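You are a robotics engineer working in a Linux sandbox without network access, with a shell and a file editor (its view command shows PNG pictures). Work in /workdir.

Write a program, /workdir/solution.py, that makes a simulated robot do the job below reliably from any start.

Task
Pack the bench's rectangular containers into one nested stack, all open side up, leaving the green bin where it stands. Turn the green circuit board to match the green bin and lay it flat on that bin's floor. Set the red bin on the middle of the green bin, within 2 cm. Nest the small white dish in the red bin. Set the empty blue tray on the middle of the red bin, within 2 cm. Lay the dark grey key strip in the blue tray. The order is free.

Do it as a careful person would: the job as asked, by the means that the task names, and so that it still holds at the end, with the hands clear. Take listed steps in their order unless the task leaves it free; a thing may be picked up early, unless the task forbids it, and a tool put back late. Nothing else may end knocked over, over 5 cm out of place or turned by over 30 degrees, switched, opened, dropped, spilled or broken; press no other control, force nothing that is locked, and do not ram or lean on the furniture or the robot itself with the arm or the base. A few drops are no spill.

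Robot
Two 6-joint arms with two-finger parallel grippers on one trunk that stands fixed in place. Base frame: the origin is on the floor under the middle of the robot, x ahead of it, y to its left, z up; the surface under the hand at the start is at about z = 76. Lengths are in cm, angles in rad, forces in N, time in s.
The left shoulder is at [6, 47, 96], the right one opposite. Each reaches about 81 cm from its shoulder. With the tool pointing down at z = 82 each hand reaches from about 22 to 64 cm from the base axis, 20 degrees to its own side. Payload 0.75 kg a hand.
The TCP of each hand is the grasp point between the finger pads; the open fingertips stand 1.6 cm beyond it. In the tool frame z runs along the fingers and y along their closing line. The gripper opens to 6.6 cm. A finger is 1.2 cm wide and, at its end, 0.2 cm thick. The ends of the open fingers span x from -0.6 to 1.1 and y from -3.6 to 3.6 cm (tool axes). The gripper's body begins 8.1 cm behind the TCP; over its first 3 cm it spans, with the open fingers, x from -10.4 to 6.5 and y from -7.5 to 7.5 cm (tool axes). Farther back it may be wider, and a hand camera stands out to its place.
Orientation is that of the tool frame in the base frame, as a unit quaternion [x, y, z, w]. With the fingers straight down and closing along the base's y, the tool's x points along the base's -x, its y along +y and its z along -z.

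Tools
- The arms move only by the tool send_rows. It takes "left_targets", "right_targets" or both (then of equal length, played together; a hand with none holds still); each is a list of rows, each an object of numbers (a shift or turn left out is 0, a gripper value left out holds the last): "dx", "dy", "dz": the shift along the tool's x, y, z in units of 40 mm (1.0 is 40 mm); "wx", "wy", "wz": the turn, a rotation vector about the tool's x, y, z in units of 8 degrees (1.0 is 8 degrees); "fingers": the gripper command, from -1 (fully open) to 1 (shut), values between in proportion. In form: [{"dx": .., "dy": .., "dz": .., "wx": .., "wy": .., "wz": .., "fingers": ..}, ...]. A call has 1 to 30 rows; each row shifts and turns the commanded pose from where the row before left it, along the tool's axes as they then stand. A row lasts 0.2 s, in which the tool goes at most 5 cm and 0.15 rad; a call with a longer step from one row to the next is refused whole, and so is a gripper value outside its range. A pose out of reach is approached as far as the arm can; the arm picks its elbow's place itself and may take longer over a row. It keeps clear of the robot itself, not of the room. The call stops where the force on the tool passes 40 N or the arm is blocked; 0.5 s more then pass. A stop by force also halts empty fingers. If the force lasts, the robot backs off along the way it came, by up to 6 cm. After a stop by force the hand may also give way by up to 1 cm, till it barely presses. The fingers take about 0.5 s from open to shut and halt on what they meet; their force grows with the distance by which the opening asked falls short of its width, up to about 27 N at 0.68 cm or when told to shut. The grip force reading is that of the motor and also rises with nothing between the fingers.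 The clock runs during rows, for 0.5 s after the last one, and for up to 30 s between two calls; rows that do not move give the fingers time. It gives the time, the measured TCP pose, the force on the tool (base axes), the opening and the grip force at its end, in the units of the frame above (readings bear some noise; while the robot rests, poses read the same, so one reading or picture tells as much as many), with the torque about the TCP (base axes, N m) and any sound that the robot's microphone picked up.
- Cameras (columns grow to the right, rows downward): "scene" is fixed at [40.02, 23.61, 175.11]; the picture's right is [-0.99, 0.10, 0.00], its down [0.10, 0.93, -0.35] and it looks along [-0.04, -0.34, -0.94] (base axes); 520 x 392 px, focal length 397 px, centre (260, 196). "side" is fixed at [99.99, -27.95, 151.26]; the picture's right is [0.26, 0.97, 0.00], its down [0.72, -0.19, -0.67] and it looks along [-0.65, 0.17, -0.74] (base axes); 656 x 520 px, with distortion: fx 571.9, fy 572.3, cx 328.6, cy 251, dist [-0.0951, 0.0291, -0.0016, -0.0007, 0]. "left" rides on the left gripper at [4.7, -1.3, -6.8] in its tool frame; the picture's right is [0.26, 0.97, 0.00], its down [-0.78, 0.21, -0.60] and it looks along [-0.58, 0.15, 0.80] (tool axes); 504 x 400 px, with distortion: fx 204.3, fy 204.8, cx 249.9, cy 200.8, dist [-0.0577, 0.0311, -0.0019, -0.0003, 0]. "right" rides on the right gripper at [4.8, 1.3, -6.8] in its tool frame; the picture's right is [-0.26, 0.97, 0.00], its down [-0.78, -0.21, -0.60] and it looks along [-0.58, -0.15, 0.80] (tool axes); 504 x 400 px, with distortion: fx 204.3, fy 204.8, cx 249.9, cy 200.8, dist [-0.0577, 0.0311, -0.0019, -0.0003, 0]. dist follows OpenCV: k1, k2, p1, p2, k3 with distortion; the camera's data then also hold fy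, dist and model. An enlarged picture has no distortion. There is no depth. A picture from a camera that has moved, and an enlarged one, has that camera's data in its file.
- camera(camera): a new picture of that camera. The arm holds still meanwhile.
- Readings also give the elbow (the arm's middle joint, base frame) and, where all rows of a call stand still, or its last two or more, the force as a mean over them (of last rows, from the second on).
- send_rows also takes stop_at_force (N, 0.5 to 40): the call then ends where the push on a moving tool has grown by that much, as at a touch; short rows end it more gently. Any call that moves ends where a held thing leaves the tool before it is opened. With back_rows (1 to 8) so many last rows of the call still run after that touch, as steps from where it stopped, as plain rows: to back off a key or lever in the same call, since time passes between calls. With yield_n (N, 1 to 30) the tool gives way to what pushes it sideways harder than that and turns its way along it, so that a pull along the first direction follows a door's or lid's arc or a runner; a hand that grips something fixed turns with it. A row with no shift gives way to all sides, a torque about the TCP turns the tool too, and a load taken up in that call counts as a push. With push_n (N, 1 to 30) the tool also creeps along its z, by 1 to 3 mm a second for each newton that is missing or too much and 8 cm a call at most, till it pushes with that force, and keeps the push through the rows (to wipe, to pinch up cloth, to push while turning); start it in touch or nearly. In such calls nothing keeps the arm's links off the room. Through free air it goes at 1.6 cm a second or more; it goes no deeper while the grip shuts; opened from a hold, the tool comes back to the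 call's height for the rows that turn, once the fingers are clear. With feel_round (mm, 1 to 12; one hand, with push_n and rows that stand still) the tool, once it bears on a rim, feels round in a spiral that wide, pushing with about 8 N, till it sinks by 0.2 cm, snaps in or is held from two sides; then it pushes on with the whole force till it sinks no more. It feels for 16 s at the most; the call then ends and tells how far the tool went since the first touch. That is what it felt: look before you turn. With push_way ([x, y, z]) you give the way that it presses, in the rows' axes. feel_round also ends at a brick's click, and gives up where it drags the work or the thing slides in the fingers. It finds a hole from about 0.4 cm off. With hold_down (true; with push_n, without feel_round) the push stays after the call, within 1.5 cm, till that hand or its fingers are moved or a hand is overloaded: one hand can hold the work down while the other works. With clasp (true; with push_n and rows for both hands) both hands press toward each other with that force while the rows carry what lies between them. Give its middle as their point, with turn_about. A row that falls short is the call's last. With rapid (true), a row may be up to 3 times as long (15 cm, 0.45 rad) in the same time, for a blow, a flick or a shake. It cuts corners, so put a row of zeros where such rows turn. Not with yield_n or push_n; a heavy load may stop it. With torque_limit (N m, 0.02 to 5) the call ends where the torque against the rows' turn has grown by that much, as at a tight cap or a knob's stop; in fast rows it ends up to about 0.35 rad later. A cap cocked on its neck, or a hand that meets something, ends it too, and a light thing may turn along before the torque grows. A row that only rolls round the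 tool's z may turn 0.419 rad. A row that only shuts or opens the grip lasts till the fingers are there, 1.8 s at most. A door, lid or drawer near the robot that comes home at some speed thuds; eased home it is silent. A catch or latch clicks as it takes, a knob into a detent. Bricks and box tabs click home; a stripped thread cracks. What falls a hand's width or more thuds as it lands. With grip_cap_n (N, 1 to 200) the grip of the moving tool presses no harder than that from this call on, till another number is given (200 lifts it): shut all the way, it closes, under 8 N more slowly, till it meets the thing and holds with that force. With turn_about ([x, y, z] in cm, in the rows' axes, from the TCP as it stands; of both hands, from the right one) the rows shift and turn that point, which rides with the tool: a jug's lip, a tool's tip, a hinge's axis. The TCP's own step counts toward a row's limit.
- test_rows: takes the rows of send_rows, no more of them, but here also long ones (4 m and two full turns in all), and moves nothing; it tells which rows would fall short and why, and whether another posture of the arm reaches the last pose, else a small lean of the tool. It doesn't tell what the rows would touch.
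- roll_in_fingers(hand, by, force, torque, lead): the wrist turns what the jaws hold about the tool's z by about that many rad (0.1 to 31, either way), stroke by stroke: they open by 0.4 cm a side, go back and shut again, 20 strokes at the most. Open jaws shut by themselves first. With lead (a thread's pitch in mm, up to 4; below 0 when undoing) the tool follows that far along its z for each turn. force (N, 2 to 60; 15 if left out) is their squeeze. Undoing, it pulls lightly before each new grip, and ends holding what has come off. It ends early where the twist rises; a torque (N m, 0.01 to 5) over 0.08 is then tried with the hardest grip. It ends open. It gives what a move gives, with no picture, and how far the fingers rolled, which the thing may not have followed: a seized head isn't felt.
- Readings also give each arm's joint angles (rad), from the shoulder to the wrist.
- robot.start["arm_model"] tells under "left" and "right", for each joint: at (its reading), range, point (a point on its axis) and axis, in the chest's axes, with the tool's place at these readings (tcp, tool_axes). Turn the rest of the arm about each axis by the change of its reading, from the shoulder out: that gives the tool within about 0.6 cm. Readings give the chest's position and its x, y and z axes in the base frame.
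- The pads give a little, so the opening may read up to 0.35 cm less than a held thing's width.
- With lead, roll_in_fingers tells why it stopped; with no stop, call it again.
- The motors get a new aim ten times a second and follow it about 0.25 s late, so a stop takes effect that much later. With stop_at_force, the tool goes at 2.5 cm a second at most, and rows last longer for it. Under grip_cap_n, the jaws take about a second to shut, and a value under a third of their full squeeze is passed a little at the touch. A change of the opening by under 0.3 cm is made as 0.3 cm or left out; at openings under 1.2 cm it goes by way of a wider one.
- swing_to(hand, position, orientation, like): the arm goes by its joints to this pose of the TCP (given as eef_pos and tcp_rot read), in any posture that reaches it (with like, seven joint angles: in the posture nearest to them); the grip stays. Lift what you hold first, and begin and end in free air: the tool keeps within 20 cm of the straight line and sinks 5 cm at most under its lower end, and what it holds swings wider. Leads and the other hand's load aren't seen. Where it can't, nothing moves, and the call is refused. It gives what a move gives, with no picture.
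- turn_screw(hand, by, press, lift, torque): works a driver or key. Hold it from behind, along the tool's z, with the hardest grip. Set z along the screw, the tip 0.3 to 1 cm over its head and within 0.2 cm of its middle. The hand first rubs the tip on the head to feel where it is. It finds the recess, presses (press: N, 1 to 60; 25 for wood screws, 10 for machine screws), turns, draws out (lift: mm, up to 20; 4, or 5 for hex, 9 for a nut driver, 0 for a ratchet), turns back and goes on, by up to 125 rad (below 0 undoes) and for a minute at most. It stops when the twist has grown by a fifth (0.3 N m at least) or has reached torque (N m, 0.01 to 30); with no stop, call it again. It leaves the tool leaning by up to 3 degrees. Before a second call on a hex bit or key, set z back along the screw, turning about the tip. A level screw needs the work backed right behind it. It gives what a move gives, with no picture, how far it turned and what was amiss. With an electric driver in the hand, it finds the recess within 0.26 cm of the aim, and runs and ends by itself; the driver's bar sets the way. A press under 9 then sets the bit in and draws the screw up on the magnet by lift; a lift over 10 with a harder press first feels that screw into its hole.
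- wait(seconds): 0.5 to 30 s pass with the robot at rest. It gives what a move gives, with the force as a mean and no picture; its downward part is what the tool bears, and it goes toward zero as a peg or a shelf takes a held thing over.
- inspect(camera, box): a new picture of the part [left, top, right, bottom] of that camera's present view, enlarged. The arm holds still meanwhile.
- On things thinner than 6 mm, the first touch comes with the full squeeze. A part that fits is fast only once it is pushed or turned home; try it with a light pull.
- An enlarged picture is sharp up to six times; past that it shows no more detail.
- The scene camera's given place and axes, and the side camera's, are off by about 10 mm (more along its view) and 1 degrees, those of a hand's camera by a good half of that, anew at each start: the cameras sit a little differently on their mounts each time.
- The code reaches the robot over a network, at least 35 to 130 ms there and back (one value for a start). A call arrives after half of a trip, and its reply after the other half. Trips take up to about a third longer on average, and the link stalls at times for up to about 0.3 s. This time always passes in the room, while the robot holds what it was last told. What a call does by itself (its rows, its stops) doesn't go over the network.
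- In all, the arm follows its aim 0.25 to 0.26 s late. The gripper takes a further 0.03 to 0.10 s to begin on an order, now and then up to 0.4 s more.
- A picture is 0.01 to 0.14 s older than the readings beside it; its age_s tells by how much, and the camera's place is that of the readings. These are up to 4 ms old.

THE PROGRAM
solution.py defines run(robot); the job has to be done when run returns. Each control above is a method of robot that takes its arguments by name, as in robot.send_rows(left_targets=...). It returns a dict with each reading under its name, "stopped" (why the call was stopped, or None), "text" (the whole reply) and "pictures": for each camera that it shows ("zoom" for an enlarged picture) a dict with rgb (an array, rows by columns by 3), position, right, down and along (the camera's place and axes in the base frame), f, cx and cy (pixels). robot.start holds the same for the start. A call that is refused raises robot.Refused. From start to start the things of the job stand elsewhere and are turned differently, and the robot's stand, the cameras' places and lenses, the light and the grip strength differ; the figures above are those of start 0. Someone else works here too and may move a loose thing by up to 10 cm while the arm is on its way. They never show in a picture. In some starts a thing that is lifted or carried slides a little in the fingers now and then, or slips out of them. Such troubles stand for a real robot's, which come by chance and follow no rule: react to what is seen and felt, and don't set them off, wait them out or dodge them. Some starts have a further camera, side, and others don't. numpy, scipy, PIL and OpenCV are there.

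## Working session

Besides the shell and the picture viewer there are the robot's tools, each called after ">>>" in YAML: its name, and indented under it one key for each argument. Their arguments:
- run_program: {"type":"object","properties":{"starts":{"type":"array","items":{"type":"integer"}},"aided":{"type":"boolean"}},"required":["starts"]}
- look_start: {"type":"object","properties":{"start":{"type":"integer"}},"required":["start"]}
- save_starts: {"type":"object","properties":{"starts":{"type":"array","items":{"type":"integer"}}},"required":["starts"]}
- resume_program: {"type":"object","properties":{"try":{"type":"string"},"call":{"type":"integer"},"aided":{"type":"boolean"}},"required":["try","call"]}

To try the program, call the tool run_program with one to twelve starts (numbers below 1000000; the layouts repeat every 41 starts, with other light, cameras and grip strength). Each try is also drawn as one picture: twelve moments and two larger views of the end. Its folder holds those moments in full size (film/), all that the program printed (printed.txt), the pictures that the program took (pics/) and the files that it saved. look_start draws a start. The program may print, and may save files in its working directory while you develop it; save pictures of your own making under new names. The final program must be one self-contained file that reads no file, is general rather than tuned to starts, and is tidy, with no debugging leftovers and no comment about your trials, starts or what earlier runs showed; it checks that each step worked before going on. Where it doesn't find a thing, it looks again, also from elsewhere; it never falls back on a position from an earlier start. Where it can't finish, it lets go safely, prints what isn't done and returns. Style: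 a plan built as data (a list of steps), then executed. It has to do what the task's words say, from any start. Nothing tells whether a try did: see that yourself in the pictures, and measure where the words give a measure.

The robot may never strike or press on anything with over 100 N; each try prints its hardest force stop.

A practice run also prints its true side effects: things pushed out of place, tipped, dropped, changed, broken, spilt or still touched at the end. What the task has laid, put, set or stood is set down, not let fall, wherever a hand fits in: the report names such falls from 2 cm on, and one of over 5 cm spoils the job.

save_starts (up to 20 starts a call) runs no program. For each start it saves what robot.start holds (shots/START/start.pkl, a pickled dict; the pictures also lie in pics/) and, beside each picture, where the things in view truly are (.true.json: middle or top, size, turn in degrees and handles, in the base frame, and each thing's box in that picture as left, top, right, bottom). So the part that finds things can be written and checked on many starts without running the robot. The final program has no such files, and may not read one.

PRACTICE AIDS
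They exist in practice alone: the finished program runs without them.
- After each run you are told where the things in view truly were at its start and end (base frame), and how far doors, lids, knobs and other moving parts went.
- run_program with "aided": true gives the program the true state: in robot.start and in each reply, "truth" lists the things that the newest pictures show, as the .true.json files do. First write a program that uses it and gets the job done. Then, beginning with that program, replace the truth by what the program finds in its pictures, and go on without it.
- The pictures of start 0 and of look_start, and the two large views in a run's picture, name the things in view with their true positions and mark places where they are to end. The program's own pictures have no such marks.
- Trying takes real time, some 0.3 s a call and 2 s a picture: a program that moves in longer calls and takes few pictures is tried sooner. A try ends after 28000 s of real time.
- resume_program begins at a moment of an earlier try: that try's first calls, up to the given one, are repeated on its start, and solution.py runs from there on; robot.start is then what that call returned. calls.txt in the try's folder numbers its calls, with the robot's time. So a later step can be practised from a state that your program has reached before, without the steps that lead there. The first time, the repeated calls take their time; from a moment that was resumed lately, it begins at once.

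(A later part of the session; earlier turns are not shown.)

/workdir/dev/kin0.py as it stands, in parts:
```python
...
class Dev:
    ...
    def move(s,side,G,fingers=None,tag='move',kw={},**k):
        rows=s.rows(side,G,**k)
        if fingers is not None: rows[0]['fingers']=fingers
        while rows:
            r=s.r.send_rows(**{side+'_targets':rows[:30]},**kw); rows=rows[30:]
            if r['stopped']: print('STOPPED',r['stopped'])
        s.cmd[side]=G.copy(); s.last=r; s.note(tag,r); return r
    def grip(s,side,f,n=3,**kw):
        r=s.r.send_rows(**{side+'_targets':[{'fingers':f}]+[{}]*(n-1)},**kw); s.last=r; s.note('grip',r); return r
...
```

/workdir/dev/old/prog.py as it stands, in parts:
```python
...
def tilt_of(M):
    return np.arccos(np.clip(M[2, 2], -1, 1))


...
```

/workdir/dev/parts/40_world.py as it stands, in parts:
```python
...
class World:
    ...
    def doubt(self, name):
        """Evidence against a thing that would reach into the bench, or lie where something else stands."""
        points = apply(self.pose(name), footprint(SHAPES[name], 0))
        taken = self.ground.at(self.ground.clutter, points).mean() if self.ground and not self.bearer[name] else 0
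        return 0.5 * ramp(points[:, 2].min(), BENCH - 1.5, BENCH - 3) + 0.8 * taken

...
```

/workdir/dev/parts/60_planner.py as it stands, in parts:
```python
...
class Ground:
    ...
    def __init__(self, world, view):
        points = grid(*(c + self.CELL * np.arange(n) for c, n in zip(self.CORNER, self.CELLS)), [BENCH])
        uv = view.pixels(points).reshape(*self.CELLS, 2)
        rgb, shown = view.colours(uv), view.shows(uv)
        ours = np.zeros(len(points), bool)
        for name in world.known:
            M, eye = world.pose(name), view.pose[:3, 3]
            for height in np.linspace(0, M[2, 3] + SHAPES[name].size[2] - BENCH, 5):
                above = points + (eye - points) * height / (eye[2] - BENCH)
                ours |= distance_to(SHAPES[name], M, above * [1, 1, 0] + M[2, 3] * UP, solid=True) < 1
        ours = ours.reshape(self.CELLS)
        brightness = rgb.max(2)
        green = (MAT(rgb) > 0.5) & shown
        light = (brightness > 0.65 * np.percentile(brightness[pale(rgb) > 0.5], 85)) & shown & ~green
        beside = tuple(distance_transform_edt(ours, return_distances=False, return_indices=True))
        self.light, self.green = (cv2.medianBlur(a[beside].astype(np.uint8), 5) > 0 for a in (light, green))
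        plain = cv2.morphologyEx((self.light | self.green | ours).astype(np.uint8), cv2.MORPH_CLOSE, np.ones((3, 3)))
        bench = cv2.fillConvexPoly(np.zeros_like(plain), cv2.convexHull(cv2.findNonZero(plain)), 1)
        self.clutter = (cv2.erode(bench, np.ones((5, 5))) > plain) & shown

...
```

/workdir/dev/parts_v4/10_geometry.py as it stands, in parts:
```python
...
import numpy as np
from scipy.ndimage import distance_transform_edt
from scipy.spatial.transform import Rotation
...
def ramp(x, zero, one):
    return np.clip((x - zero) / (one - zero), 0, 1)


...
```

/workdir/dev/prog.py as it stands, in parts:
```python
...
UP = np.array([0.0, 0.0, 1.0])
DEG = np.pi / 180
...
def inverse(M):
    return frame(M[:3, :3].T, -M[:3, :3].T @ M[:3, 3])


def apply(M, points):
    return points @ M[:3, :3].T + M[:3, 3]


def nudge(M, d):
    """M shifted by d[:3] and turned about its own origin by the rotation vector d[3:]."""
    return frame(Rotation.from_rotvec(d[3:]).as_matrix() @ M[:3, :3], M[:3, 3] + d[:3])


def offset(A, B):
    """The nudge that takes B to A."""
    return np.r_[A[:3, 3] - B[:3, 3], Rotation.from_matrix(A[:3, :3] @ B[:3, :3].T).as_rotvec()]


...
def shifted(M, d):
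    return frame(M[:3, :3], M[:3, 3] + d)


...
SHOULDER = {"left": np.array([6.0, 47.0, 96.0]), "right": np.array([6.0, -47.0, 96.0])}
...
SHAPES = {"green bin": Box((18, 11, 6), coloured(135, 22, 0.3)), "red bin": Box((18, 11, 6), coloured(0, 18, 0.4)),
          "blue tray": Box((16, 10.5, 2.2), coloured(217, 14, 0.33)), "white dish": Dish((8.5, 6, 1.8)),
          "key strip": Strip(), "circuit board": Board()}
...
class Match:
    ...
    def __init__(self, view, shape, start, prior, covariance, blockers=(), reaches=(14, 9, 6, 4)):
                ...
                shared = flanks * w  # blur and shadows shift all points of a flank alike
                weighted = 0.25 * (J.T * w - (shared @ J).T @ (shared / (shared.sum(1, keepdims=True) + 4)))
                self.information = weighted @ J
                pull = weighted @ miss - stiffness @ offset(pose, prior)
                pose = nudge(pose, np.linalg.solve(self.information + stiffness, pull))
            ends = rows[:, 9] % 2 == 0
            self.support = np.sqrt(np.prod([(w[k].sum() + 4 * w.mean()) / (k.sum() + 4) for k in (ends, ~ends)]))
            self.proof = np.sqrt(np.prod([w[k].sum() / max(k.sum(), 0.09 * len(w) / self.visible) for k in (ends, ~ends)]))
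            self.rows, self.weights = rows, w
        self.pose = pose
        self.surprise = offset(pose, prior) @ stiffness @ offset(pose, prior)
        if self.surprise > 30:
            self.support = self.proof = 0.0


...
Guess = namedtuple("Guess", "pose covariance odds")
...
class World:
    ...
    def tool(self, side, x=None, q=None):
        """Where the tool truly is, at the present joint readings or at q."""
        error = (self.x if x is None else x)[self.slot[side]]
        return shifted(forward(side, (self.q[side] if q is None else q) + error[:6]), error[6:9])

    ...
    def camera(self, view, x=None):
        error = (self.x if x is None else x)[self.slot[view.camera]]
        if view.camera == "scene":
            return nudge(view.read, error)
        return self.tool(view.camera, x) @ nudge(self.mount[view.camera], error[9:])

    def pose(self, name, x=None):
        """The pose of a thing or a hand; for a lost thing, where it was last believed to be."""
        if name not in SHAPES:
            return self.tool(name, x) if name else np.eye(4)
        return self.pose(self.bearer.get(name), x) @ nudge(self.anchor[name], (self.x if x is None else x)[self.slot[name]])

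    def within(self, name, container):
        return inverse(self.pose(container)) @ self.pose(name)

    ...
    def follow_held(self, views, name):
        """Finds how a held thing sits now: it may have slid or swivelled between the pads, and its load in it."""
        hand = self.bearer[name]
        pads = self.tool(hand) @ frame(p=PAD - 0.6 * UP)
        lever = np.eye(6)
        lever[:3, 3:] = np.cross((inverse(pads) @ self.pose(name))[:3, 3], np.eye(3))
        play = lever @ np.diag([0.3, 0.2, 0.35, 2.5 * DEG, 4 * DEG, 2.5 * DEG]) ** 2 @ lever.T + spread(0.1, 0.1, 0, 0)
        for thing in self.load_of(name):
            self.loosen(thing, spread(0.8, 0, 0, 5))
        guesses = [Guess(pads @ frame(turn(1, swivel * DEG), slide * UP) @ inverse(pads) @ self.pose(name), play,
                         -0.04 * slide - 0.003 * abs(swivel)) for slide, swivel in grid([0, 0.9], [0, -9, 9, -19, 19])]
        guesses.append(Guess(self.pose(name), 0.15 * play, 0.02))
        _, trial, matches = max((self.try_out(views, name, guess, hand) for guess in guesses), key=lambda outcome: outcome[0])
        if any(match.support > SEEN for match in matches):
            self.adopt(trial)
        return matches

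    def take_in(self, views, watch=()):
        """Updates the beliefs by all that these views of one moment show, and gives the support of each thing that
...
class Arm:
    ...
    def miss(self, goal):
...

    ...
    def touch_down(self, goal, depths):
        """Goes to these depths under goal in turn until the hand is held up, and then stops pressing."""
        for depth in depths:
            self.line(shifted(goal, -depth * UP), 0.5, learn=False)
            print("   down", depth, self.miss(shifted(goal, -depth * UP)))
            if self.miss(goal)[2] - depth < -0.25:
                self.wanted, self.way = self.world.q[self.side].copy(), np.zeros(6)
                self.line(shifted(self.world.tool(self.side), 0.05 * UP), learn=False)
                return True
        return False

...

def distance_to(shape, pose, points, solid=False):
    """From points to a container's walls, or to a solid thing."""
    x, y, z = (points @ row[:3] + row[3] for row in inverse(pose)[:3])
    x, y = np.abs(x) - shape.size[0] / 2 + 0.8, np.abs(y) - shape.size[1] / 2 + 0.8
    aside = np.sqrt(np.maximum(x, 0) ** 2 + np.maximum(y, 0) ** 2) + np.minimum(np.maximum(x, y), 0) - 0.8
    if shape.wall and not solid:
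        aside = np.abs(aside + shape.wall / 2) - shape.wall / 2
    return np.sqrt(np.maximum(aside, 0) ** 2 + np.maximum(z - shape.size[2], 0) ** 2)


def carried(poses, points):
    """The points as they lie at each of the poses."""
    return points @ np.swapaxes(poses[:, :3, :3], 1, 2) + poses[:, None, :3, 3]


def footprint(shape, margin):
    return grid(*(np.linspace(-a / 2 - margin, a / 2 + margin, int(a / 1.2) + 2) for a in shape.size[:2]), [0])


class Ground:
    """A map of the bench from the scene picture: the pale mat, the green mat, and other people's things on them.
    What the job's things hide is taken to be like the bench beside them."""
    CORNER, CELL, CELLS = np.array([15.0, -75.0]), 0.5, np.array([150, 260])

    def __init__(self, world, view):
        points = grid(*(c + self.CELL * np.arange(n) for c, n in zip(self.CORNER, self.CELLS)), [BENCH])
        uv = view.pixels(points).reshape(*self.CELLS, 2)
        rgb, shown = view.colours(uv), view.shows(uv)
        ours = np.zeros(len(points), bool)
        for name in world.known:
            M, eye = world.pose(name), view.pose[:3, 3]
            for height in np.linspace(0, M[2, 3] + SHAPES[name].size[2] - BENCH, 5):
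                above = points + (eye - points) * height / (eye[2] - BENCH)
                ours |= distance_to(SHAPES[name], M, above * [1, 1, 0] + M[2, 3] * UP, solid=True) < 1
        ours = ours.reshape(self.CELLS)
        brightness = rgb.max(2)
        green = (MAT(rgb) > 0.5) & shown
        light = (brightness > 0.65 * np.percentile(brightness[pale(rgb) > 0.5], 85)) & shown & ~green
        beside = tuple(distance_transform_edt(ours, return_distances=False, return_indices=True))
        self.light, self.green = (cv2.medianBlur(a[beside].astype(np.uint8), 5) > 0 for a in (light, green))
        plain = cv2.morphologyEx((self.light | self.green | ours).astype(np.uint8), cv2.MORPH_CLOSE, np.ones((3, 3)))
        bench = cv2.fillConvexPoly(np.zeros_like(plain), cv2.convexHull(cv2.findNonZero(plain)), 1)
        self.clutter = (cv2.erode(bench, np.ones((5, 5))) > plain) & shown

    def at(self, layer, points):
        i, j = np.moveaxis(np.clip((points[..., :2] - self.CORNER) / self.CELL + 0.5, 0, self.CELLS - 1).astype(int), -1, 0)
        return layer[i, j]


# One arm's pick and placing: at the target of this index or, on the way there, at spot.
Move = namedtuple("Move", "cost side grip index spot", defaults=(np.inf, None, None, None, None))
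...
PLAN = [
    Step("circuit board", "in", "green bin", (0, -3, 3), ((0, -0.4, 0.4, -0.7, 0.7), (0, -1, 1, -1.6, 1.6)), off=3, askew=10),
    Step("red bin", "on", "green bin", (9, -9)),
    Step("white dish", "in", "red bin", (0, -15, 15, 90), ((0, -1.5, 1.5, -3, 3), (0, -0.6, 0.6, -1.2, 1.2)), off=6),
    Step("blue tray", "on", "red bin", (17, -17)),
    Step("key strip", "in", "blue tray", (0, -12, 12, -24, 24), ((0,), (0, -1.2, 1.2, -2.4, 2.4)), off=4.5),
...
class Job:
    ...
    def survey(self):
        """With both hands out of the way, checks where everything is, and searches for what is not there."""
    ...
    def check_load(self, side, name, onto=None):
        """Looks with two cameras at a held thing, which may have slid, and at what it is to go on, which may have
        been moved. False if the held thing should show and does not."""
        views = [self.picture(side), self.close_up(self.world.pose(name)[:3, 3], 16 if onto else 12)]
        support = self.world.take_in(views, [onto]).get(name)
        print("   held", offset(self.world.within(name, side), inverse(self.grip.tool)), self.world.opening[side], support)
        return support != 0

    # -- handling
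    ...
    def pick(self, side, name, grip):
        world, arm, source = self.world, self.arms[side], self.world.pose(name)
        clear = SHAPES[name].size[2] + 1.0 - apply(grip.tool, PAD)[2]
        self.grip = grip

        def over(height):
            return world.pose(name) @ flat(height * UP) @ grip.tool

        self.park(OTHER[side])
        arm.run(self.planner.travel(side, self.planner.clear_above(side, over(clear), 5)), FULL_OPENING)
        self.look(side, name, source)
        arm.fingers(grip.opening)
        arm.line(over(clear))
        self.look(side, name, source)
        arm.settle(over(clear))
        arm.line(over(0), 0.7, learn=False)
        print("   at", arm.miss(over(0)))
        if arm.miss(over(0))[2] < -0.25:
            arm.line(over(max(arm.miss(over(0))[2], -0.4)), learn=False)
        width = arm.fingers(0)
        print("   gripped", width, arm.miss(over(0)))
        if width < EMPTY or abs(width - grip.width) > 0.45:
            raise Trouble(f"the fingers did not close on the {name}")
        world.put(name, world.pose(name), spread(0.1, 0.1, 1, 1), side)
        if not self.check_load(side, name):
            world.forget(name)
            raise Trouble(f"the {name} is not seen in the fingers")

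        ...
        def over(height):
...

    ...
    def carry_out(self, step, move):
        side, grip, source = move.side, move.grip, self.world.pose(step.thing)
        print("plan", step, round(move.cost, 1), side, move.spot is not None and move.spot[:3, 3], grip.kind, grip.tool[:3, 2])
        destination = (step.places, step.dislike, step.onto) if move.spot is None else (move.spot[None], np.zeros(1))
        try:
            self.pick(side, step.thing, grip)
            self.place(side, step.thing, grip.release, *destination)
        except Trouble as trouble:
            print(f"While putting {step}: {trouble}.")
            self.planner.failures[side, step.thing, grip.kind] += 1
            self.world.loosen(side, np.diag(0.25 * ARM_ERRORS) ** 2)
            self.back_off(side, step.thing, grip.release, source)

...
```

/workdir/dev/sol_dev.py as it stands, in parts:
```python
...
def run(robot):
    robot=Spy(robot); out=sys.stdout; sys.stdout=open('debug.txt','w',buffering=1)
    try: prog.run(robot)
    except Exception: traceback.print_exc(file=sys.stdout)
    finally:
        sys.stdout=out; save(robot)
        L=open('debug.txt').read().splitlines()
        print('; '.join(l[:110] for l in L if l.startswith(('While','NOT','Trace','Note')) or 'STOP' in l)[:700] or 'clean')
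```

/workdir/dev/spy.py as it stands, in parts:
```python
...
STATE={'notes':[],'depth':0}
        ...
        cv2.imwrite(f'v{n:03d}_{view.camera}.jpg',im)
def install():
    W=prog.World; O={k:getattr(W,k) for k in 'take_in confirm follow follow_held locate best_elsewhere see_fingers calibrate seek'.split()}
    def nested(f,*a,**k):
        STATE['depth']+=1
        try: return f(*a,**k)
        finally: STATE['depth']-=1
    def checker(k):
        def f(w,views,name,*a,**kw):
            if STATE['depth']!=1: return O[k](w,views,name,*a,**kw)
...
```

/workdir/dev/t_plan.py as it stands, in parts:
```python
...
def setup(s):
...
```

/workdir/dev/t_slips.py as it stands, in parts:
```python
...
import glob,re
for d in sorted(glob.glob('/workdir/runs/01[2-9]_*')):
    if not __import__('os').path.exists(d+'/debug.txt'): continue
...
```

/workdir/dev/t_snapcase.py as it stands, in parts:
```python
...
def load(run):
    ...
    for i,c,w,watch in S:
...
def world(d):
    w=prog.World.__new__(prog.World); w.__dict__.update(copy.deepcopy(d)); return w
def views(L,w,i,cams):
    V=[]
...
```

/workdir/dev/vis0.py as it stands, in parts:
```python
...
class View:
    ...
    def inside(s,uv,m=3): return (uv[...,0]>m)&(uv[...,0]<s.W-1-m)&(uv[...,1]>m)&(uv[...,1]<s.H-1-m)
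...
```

View /workdir/viz/t.png

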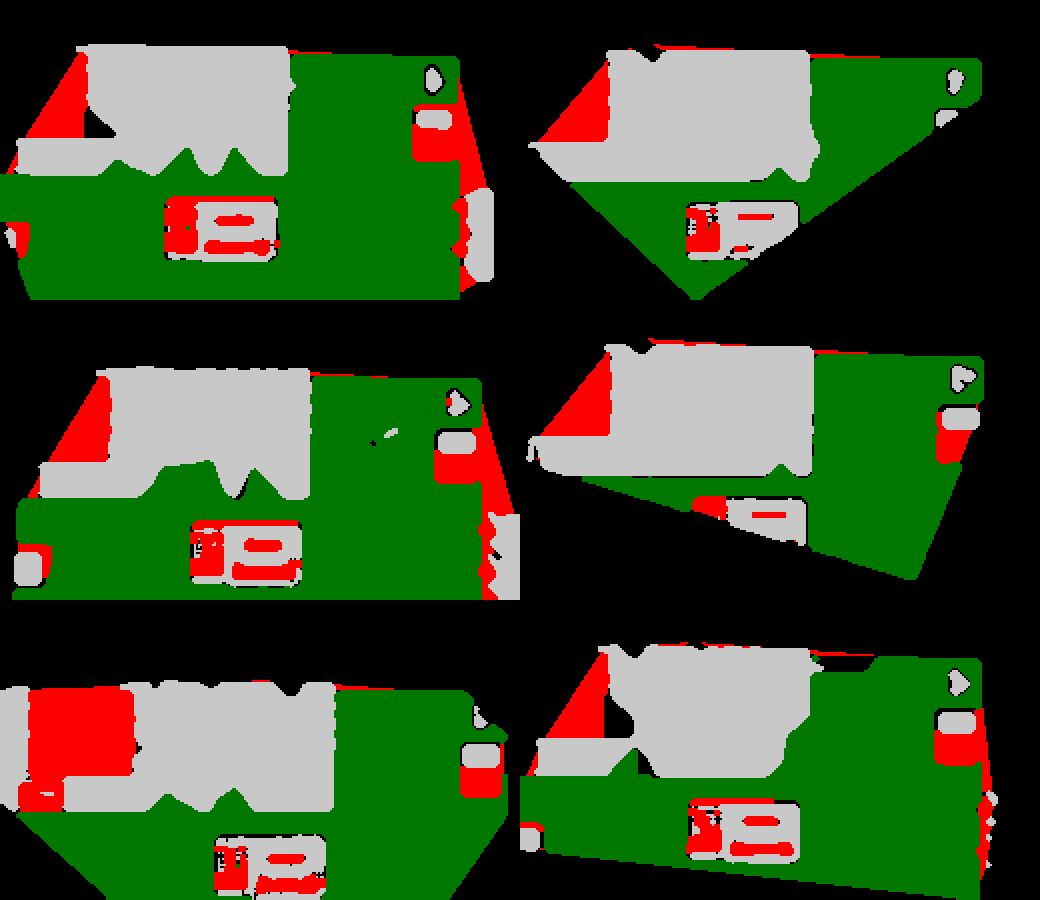

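```bash
cd /workdir/dev && python - <<'E'
def sub(f,a,b):
    s=open('parts/'+f).read(); assert s.count(a)==1,(f,a,s.count(a)); open('parts/'+f,'w').write(s.replace(a,b))
sub('60_planner.py','''        self.light, self.green = (cv2.medianBlur(a[beside].astype(np.uint8), 5) > 0 for a in (light, green))
''','''        light, self.green = (cv2.medianBlur(a[beside].astype(np.uint8), 5) > 0 for a in (light, green))
        regions = label(light)[0]
        self.light = regions == 1 + np.bincount(regions[light] - 1, minlength=1).argmax()
''')
sub('10_geometry.py',"import distance_transform_edt","import distance_transform_edt, label")
sub('40_world.py',"BENCH - 3) + 0.8 * taken","BENCH - 3) + 0.3 * ramp(taken, 0.1, 0.4)")
E
./build.sh; cat t_plan2.py; ls ../shots | head -3; ls ../shots/0 ../shots/0/pics
```

```text
from t_plan import *
import prog
def play(s,plan):
    W,P,tp,off=setup(s); line=f'{s:2d}'; t0=time.time()
    if len(tp)<6: return f'{line} missing {set(SHAPES)-set(tp)}'
    J=Job.__new__(Job); J.world=W; J.planner=P
    for k in range(10):
        P.ground=Ground(W,P.view); todo=[st for st in plan if not J.is_done(st)]
        if not todo: break
        step,m=J.next_move(plan)
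        if m.grip is None: line+=' FAIL '+str([t.thing for t in todo]); break
        goal=m.spot if m.spot is not None else W.pose(step.onto)@step.places[m.index]
        line+=f" | {step.thing[0]}:{m.side[0]}{m.cost:.1f}/{np.degrees(np.arccos(-m.grip.tool[2,2])):.0f}g{m.grip.kind[0]}"+(f"@{m.spot[0,3]:.0f},{m.spot[1,3]:.0f}" if m.spot is not None else "")
        W.put(step.thing,goal,spread(.1,.1,1,1))
    return line+f' {time.time()-t0:.0f}s'
if __name__=='__main__':
    for s in map(int,sys.argv[1:]): print(play(s,prog.PLAN),flush=True)
0
1
10
../shots/0:
pics
start.pkl

../shots/0/pics:
000_left.json
000_left.png
000_left.true.json
000_right.json
000_right.png
000_right.true.json
000_scene.json
000_scene.png
000_scene.true.json
000_side.json
000_side.png
000_side.true.json
```

```bash
cd /workdir/dev && sed -n 1,22p t_plan.py | cut -c1-240; cat > t_ground2.py <<'E'
from t_plan import *
ims=[]
for s in range(42):
    W,P,tp,off=setup(s); g=Ground(W,P.view)
    im=np.zeros(g.light.shape+(3,),np.uint8); im[g.light]=200; im[g.green]=(0,120,0); im[g.clutter]=(0,0,255)
    cv2.putText(im,str(s),(2,14),0,.5,(255,255,255)); ims.append(im)
cv2.imwrite('/workdir/viz/t.png',np.vstack([np.hstack(ims[i:i+6]) for i in range(0,len(ims),6)]))
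E
export OMP_NUM_THREADS=1 OPENBLAS_NUM_THREADS=1; python t_ground2.py
```

```text
from dbg import *
import glob,time
def truth(s):
    tr=[]
    for f in glob.glob(f'/workdir/shots/{s}/pics/*.true.json'):
        j=json.load(open(f)); tr+=j if isinstance(j,list) else j['things']
    return tr
def setup(s):
    d=pickle.load(open(f'/workdir/shots/{s}/start.pkl','rb')); tr=truth(s); tp=true_poses(tr); W=World(d); P=Planner(W)
    card=[t for t in tr if t['name']=='lot card']
    dx,dy=(round((card[0]['centre'][0]-36.6)/5)*5,round((card[0]['centre'][1]+5)/5)*5) if card else (0,0)
    im=np.full((400,300,3),70,np.uint8)
    v=View('scene',dict(rgb=im,right=[1,0,0],down=[0,-1,0],along=[0,0,-1],position=[45,0,176],f=400,cx=150,cy=200))
    def box(x0,x1,y0,y1,c):
        a,b=v.pixels(np.array([[x0+dx,y0+dy,76.],[x1+dx,y1+dy,76.]])).round().astype(int); cv2.rectangle(v.rgb,tuple(a.tolist()),tuple(b.tolist()),c,-1)
    box(31.5,100,-100,100,(50,130,80)); box(31.5,64,-100,5,(200,200,200))
    for n,M in tp.items(): W.put(n,M,spread(.1,.1,1,1))
    P.view=v; P.ground=Ground(W,v)
    return W,P,tp,(dx,dy)
if __name__=='__main__':
  for s in map(int,sys.argv[1:]):
    W,P,tp,off=setup(s); line=f'{s:2d} {off!s:9}'; t0=time.time()
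```

View /workdir/viz/t.png

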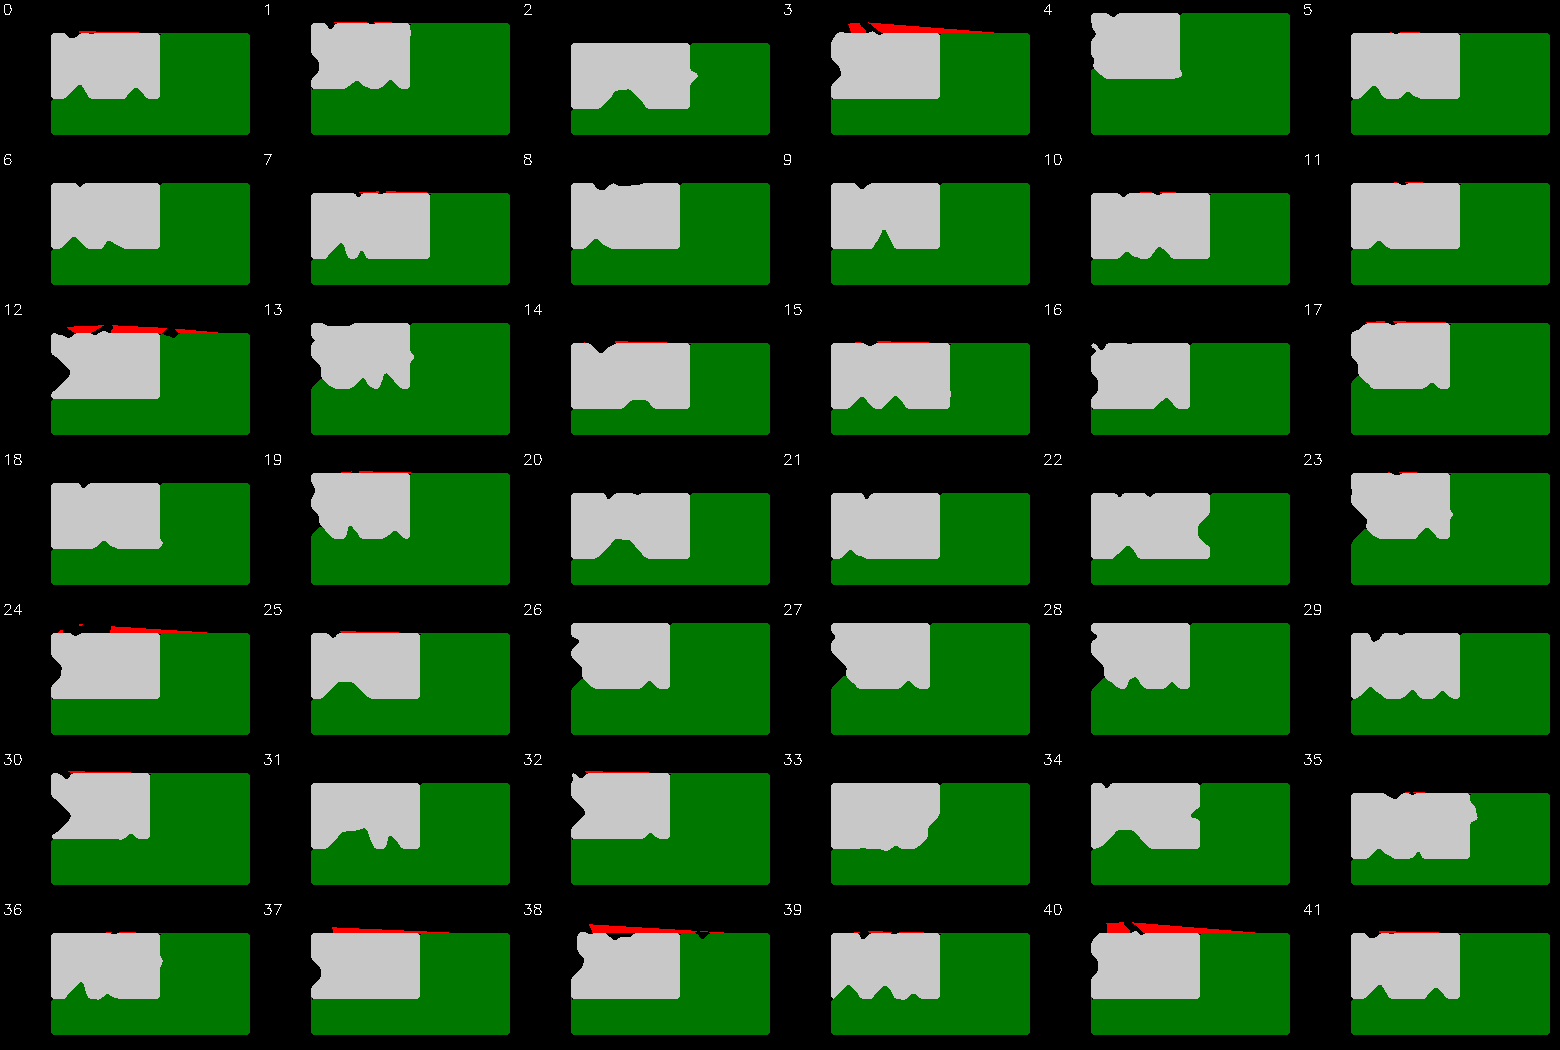

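```bash
cd /workdir/dev && cat > t_ground.py <<'E'
"""Clutter maps at the first survey."""
from spy import *
from t_snapcase import *
import glob
ims=[]
for d in sorted(glob.glob('/workdir/runs/01[2-9]_*')):
    run=d.split('/')[-1]
    try: L,S=load(run)
    except Exception as e: continue
    C=[s for s in S if s[1]==['scene'] and L[s[0]][0]=='camera' and not s[2]['lost']]
    if not C: continue
    i,cams,d,watch=C[0]
    w=world(d); w.ground=None; v=views(L,w,i,cams)[0]; v.pose=w.camera(v); g=prog.Ground(w,v); w.ground=g
    im=np.zeros(g.light.shape+(3,),np.uint8); im[g.light]=200; im[g.green]=(0,120,0); im[g.clutter]=(0,0,255); cv2.putText(im,run,(2,14),0,.4,(255,255,255)); ims.append(im)
while len(ims)%5: ims.append(ims[0]*0)
cv2.imwrite('/workdir/viz/t.png',np.vstack([np.hstack(ims[i:i+5]) for i in range(0,len(ims),5)]))
E
export OMP_NUM_THREADS=1 OPENBLAS_NUM_THREADS=1; python t_ground.py
```

```text
(no output)
```

View /workdir/viz/t.png

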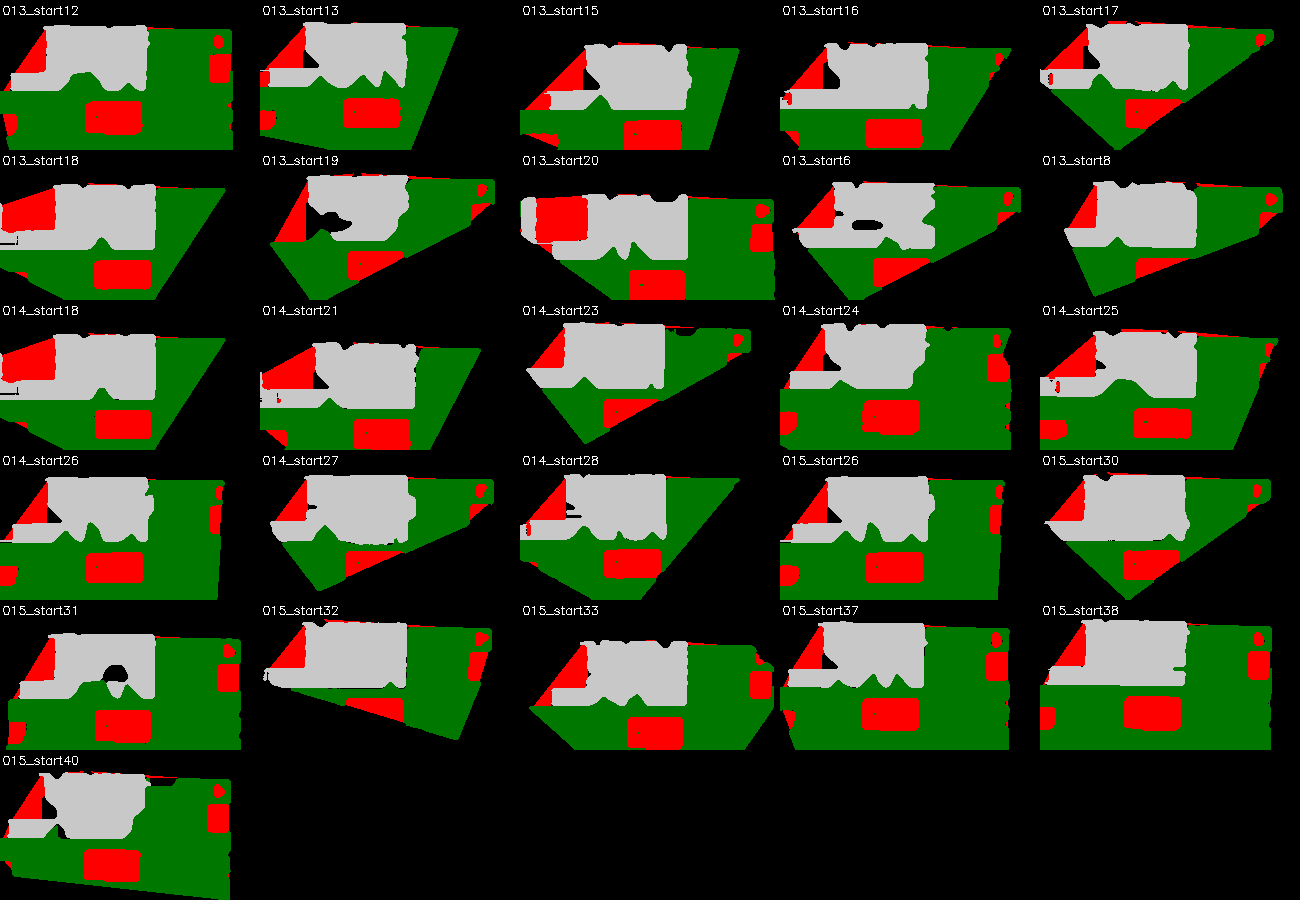

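```bash
cd /workdir/dev && sed -i 's/w=prog.World.__new__(prog.World); /w=prog.World.__new__(prog.World); w.ground=None; /' t_snapcase.py && cat > t_held.py <<'E'
"""Held-thing estimates against the truth, over the stored checks of runs."""
from t_snapcase import *
import importlib
tag=sys.argv[1]; res=[]
for run in sys.argv[2:]:
    L,S=load(run)
    for i,cams,d,watch in S:
        if len(cams)<2: continue
        w=world(d); V=views(L,w,i,cams)
        n=[n for n in w.known if w.bearer[n] in SHOULDER]
        if not n: continue
        n=n[0]
        T=[t for e in L[i-1:i+1] for t in (e[2].get('truth') or []) if NAMES.get(t['name'])==n and 'centre' in t]
        if not T: continue
        T=T[-1]; row=[]
        for bonus in (None,0.02,0.05):
            w=world(d); V=views(L,w,i,cams); prog.BONUS=bonus; w.follow_held(V,n)
            c=apply(w.pose(n),np.array([0,0,SHAPES[n].size[2]/2]))
            row+=[*(c-T['centre']),tilt_of(w.pose(n))/DEG-T['tilt']]
        res.append((run,i,n,T['tilt'],np.array(row)))
pickle.dump(res,open(f'/tmp/held_{tag}.pkl','wb'))
E
cp prog.py /tmp/prog_keep.py; python - <<'E'
s=open('prog.py').read()
s=s.replace("        guesses.append(Guess(self.pose(name), 0.15 * play, 0.02))","        guesses += [Guess(self.pose(name), 0.15 * play, BONUS)] if BONUS else []")
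open('prog.py','w').write(s)
E
export OMP_NUM_THREADS=1 OPENBLAS_NUM_THREADS=1
(python t_held.py a 015_start40 015_start31 015_start38 015_start30 &  python t_held.py b 015_start33 015_start32 015_start26 015_start37; wait); cp /tmp/prog_keep.py prog.py
python - <<'E'
import pickle,numpy as np
np.set_printoptions(precision=2,suppress=True,linewidth=170)
R=pickle.load(open('/tmp/held_a.pkl','rb'))+pickle.load(open('/tmp/held_b.pkl','rb'))
for n in sorted({r[2] for r in R}):
    A=np.array([r[4] for r in R if r[2]==n]).reshape(-1,3,4)
    print(n,len(A),'rms',np.sqrt((A**2).mean(0)).tolist().__repr__()[:0],*np.sqrt((A**2).mean(0)))
for r in R:
    A=r[4].reshape(3,4)
    if np.abs(A[0]-A[1])[:3].max()>.2 or abs(A[0,3]-A[1,3])>2: print(r[:4],*A)
E
```

```text
blue tray 33 rms  [0.75 0.63 0.29 1.66] [0.75 0.63 0.28 1.69] [0.75 0.63 0.28 1.68]
circuit board 52 rms  [0.84 0.62 0.12 0.59] [0.84 0.62 0.12 0.58] [0.84 0.62 0.12 0.69]
key strip 37 rms  [0.87 0.59 0.09 0.81] [0.86 0.59 0.08 0.78] [0.86 0.59 0.08 0.75]
red bin 24 rms  [0.83 0.61 0.36 1.4 ] [0.83 0.61 0.36 1.37] [0.84 0.6  0.3  1.08]
white dish 22 rms  [0.87 0.58 0.09 0.51] [0.87 0.58 0.09 0.48] [0.87 0.58 0.08 0.47]
('015_start40', 132, 'blue tray', 3) [-0.09 -0.84 -0.02 -1.05] [-0.24 -0.76  0.31 -1.95] [-0.24 -0.76  0.31 -1.95]
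('015_start40', 142, 'blue tray', 2) [-0.26 -0.81  0.59  2.93] [-0.14 -0.83  0.27 -1.26] [-0.14 -0.83  0.27 -1.26]
('015_start38', 222, 'key strip', 1) [-1.33 -0.1  -0.12  1.87] [-1.27 -0.09  0.01 -0.14] [-1.27 -0.09  0.01 -0.14]
```

```bash
cd /workdir/dev && python - <<'E'
def sub(f,a,b):
    s=open('parts/'+f).read(); assert s.count(a)==1,(f,a,s.count(a)); open('parts/'+f,'w').write(s.replace(a,b))
sub('40_world.py',"0.15 * play, 0.02))","0.15 * play, 0.04))")
sub('30_vision.py',"            self.rows, self.weights = rows, w\n","")
sub('50_arm.py','''            print("   down", depth, self.miss(shifted(goal, -depth * UP)))\n''',"")
sub('70_job.py','''        support = self.world.take_in(views, [onto]).get(name)
        print("   held", offset(self.world.within(name, side), inverse(self.grip.tool)), self.world.opening[side], support)
        return support != 0
''','''        return self.world.take_in(views, [onto]).get(name) != 0
''')
sub('70_job.py',"        self.grip = grip\n","")
sub('70_job.py','''        print("   at", arm.miss(over(0)))\n''',"")
sub('70_job.py','''        print("   gripped", width, arm.miss(over(0)))\n''',"")
sub('70_job.py','''        print("plan", step, round(move.cost, 1), side, move.spot is not None and move.spot[:3, 3], grip.kind, grip.tool[:3, 2])\n''',"")
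# move the helpers and the map ahead of the world
s=open('parts/60_planner.py').read()
a=s.index('def distance_to('); b=s.index('class Ground:'); c=s.index("# One arm's pick and placing")
helpers,ground=s[a:b],s[b:c]
open('parts/60_planner.py','w').write(s[:a]+s[c:])
d=helpers.index('def carried('); e=helpers.index('def footprint(')
sub('10_geometry.py','def nudge(M, d):',helpers[d:e]+'def nudge(M, d):')
open('parts/20_shapes.py','a').write('\n\n'+(helpers[:d]+helpers[e:]).rstrip('\n')+'\n')
open('parts/40_world.py','a').write('\n\n'+ground.rstrip('\n')+'\n')
s=open('parts/10_geometry.py').read()
open('parts/10_geometry.py','w').write('''"""Packs the bench's containers into one stack, with the circuit board, the dish and the key strip inside.

The things are found by fitting their outlines in the pictures of the scene camera and the hands' cameras. One filter
keeps their poses together with the errors of the arms and the cameras. PLAN lists the steps. Before each move the
bench is surveyed, which checks the steps made so far, and the first open step is then planned and carried out; a thing
that no single grip can bring to its place is set down on free bench on the way.
"""
'''+s)
E
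cat >> spy.py <<'E'
def install_job():
    J,A=prog.Job,prog.Arm; O={k:getattr(J,k) for k in 'carry_out check_load'.split()}; F,T=A.fingers,A.touch_down
    def carry_out(j,step,m):
        STATE['grip']=m.grip; print("plan",step,round(m.cost,1),m.side,m.spot is not None and m.spot[:3,3],m.grip.kind,m.grip.tool[:3,2]); return O['carry_out'](j,step,m)
    def check_load(j,side,name,onto=None):
        r=O['check_load'](j,side,name,onto); print("   held",offset(j.world.within(name,side),inverse(STATE['grip'].tool)),j.world.opening[side],r); return r
    def fingers(a,opening):
        m=a.miss(a.world.tool(a.side,q=a.wanted)); r=F(a,opening)
        if opening==0: print('   gripped',r,m)
        return r
    def touch_down(a,goal,depths):
        n=STATE['robot'].n; r=T(a,goal,depths); print('   down',STATE['robot'].n-n-1,r,a.miss(goal)); return r
    J.carry_out,J.check_load,A.fingers,A.touch_down=carry_out,check_load,fingers,touch_down
E
sed -i 's/^def install():$/def install():\n    install_job()/' spy.py
sed -i "s/('While','NOT','Trace','Note')/('While','NOT','Trace','Note','Between','Giving')/" sol_dev.py
./build.sh; cp sol_dev.py ../solution.py; python -m pyflakes prog.py 2>/dev/null; awk 'length>130{print FILENAME": "FNR": "length}' prog.py; export OMP_NUM_THREADS=1; timeout 100 python replay.py 015_start30 | head -30 | cut -c1-160
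```

```text
prog.py: 754: 132
prog.py: 796: 135
prog.py: 1106: 132
[3] s: 
[3] seek green M1.05@[ 46.55 -27.55  75.5 ], M0.85@[ 46.54 -27.56  75.45], M0.39@[40.4   2.73 76.08]
[4] s: <green 1r 0s E0.32 v1.0s0.62 @46.5,-27.4,76.0 t0> | found
[4] seek red M1.08@[ 49.09 -41.99  75.73], M0.80@[ 49.1  -41.99  75.72], M0.39@[ 49.06 -40.84  75.82]
[5] s: <red 1r 0s E0.40 v1.0s0.70 @49.1,-41.8,76.0 t0> | found
[5] seek blue M1.17@[ 54.08 -11.16  75.84], M0.92@[ 54.08 -11.16  75.84], M0.90@[ 54.08 -11.16  75.81]
[6] s: <blue 1r 0s E0.43 v1.0s0.73 @54.0,-11.0,76.0 t0> | found
[6] seek white M0.94@[ 32.08 -41.72  75.97], M0.82@[ 32.1  -41.73  76.  ], M0.50@[ 56.67 -20.77  75.99]
[7] s: <white 1r 0s E0.58 v1.0s0.89 @31.6,-42.6,76.0 t0> | found
[7] seek key M1.11@[ 32.76 -27.51  75.98], M0.99@[ 32.75 -27.53  75.96], M0.58@[ 33.68 -25.1   75.99]
[8] s: <key 1r 0s E0.59 v1.0s0.89 @32.7,-27.5,76.0 t0> | found
[8] seek circu M1.07@[40.95 14.62 75.37], M0.69@[40.67 14.33 75.46], M0.63@[40.96 14.62 75.36]
[9] s: <circu 1r 0s E0.51 v1.0s0.81 @40.8,14.7,75.3 t0> | found
[13] l: blue v0.6s0.52 | circu v1.0s0.58 | key v0.9s0.66
[13] l: blue v1.0s0.59 | green v0.8s0.58 | red v0.5s0.58 | key v0.9s0.62
calibrated left 5s [ 0.8   0.13 -0.12 -2.56 -0.71  1.15] [ 0.31 -0.47  0.22]
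plan the circuit board in the green bin 7.9 left [37.5  6.  75.5] (0, 1) [ 0.    0.14 -0.99]
[15] l: blue v0.7s0.54 | circu v1.0s0.75
[18] l: circu v0.9s0.78 | blue v0.2s0.45
   gripped 0.57 [ 0.03 -0.05 -0.04]
[22] l+s: circu v0.8s0.78
   held [-0.07 -0.01  0.11 -0.   -0.   -0.01] 0.57 True
[25] l+s: circu v0.8s0.73/v0.5s0.87 | blue v0.3s0.52
   held [-0.04  0.03  0.1  -0.   -0.   -0.01] 0.57 True
[28] l+s: circu v0.8s0.76/v0.4s0.87 | blue v0.2s0.40
   held [-0.06  0.02  0.13 -0.   -0.01 -0.  ] 0.57 True
   down 3 True [-0.05 -0.05  0.37]
[36] l: circu v1.0s0.70 | blue v0.5s0.65 | green v0.2s0.71
[39] s: green v1.0s0.63 | red v1.0s0.68 | blue v1.0s0.71 | white v1.0s0.53 | circu v1.0s0.46 | key v1.0s0.79
[43] r: red v0.7s0.67 | blue v0.6s0.62 | green v0.6s0.40
```

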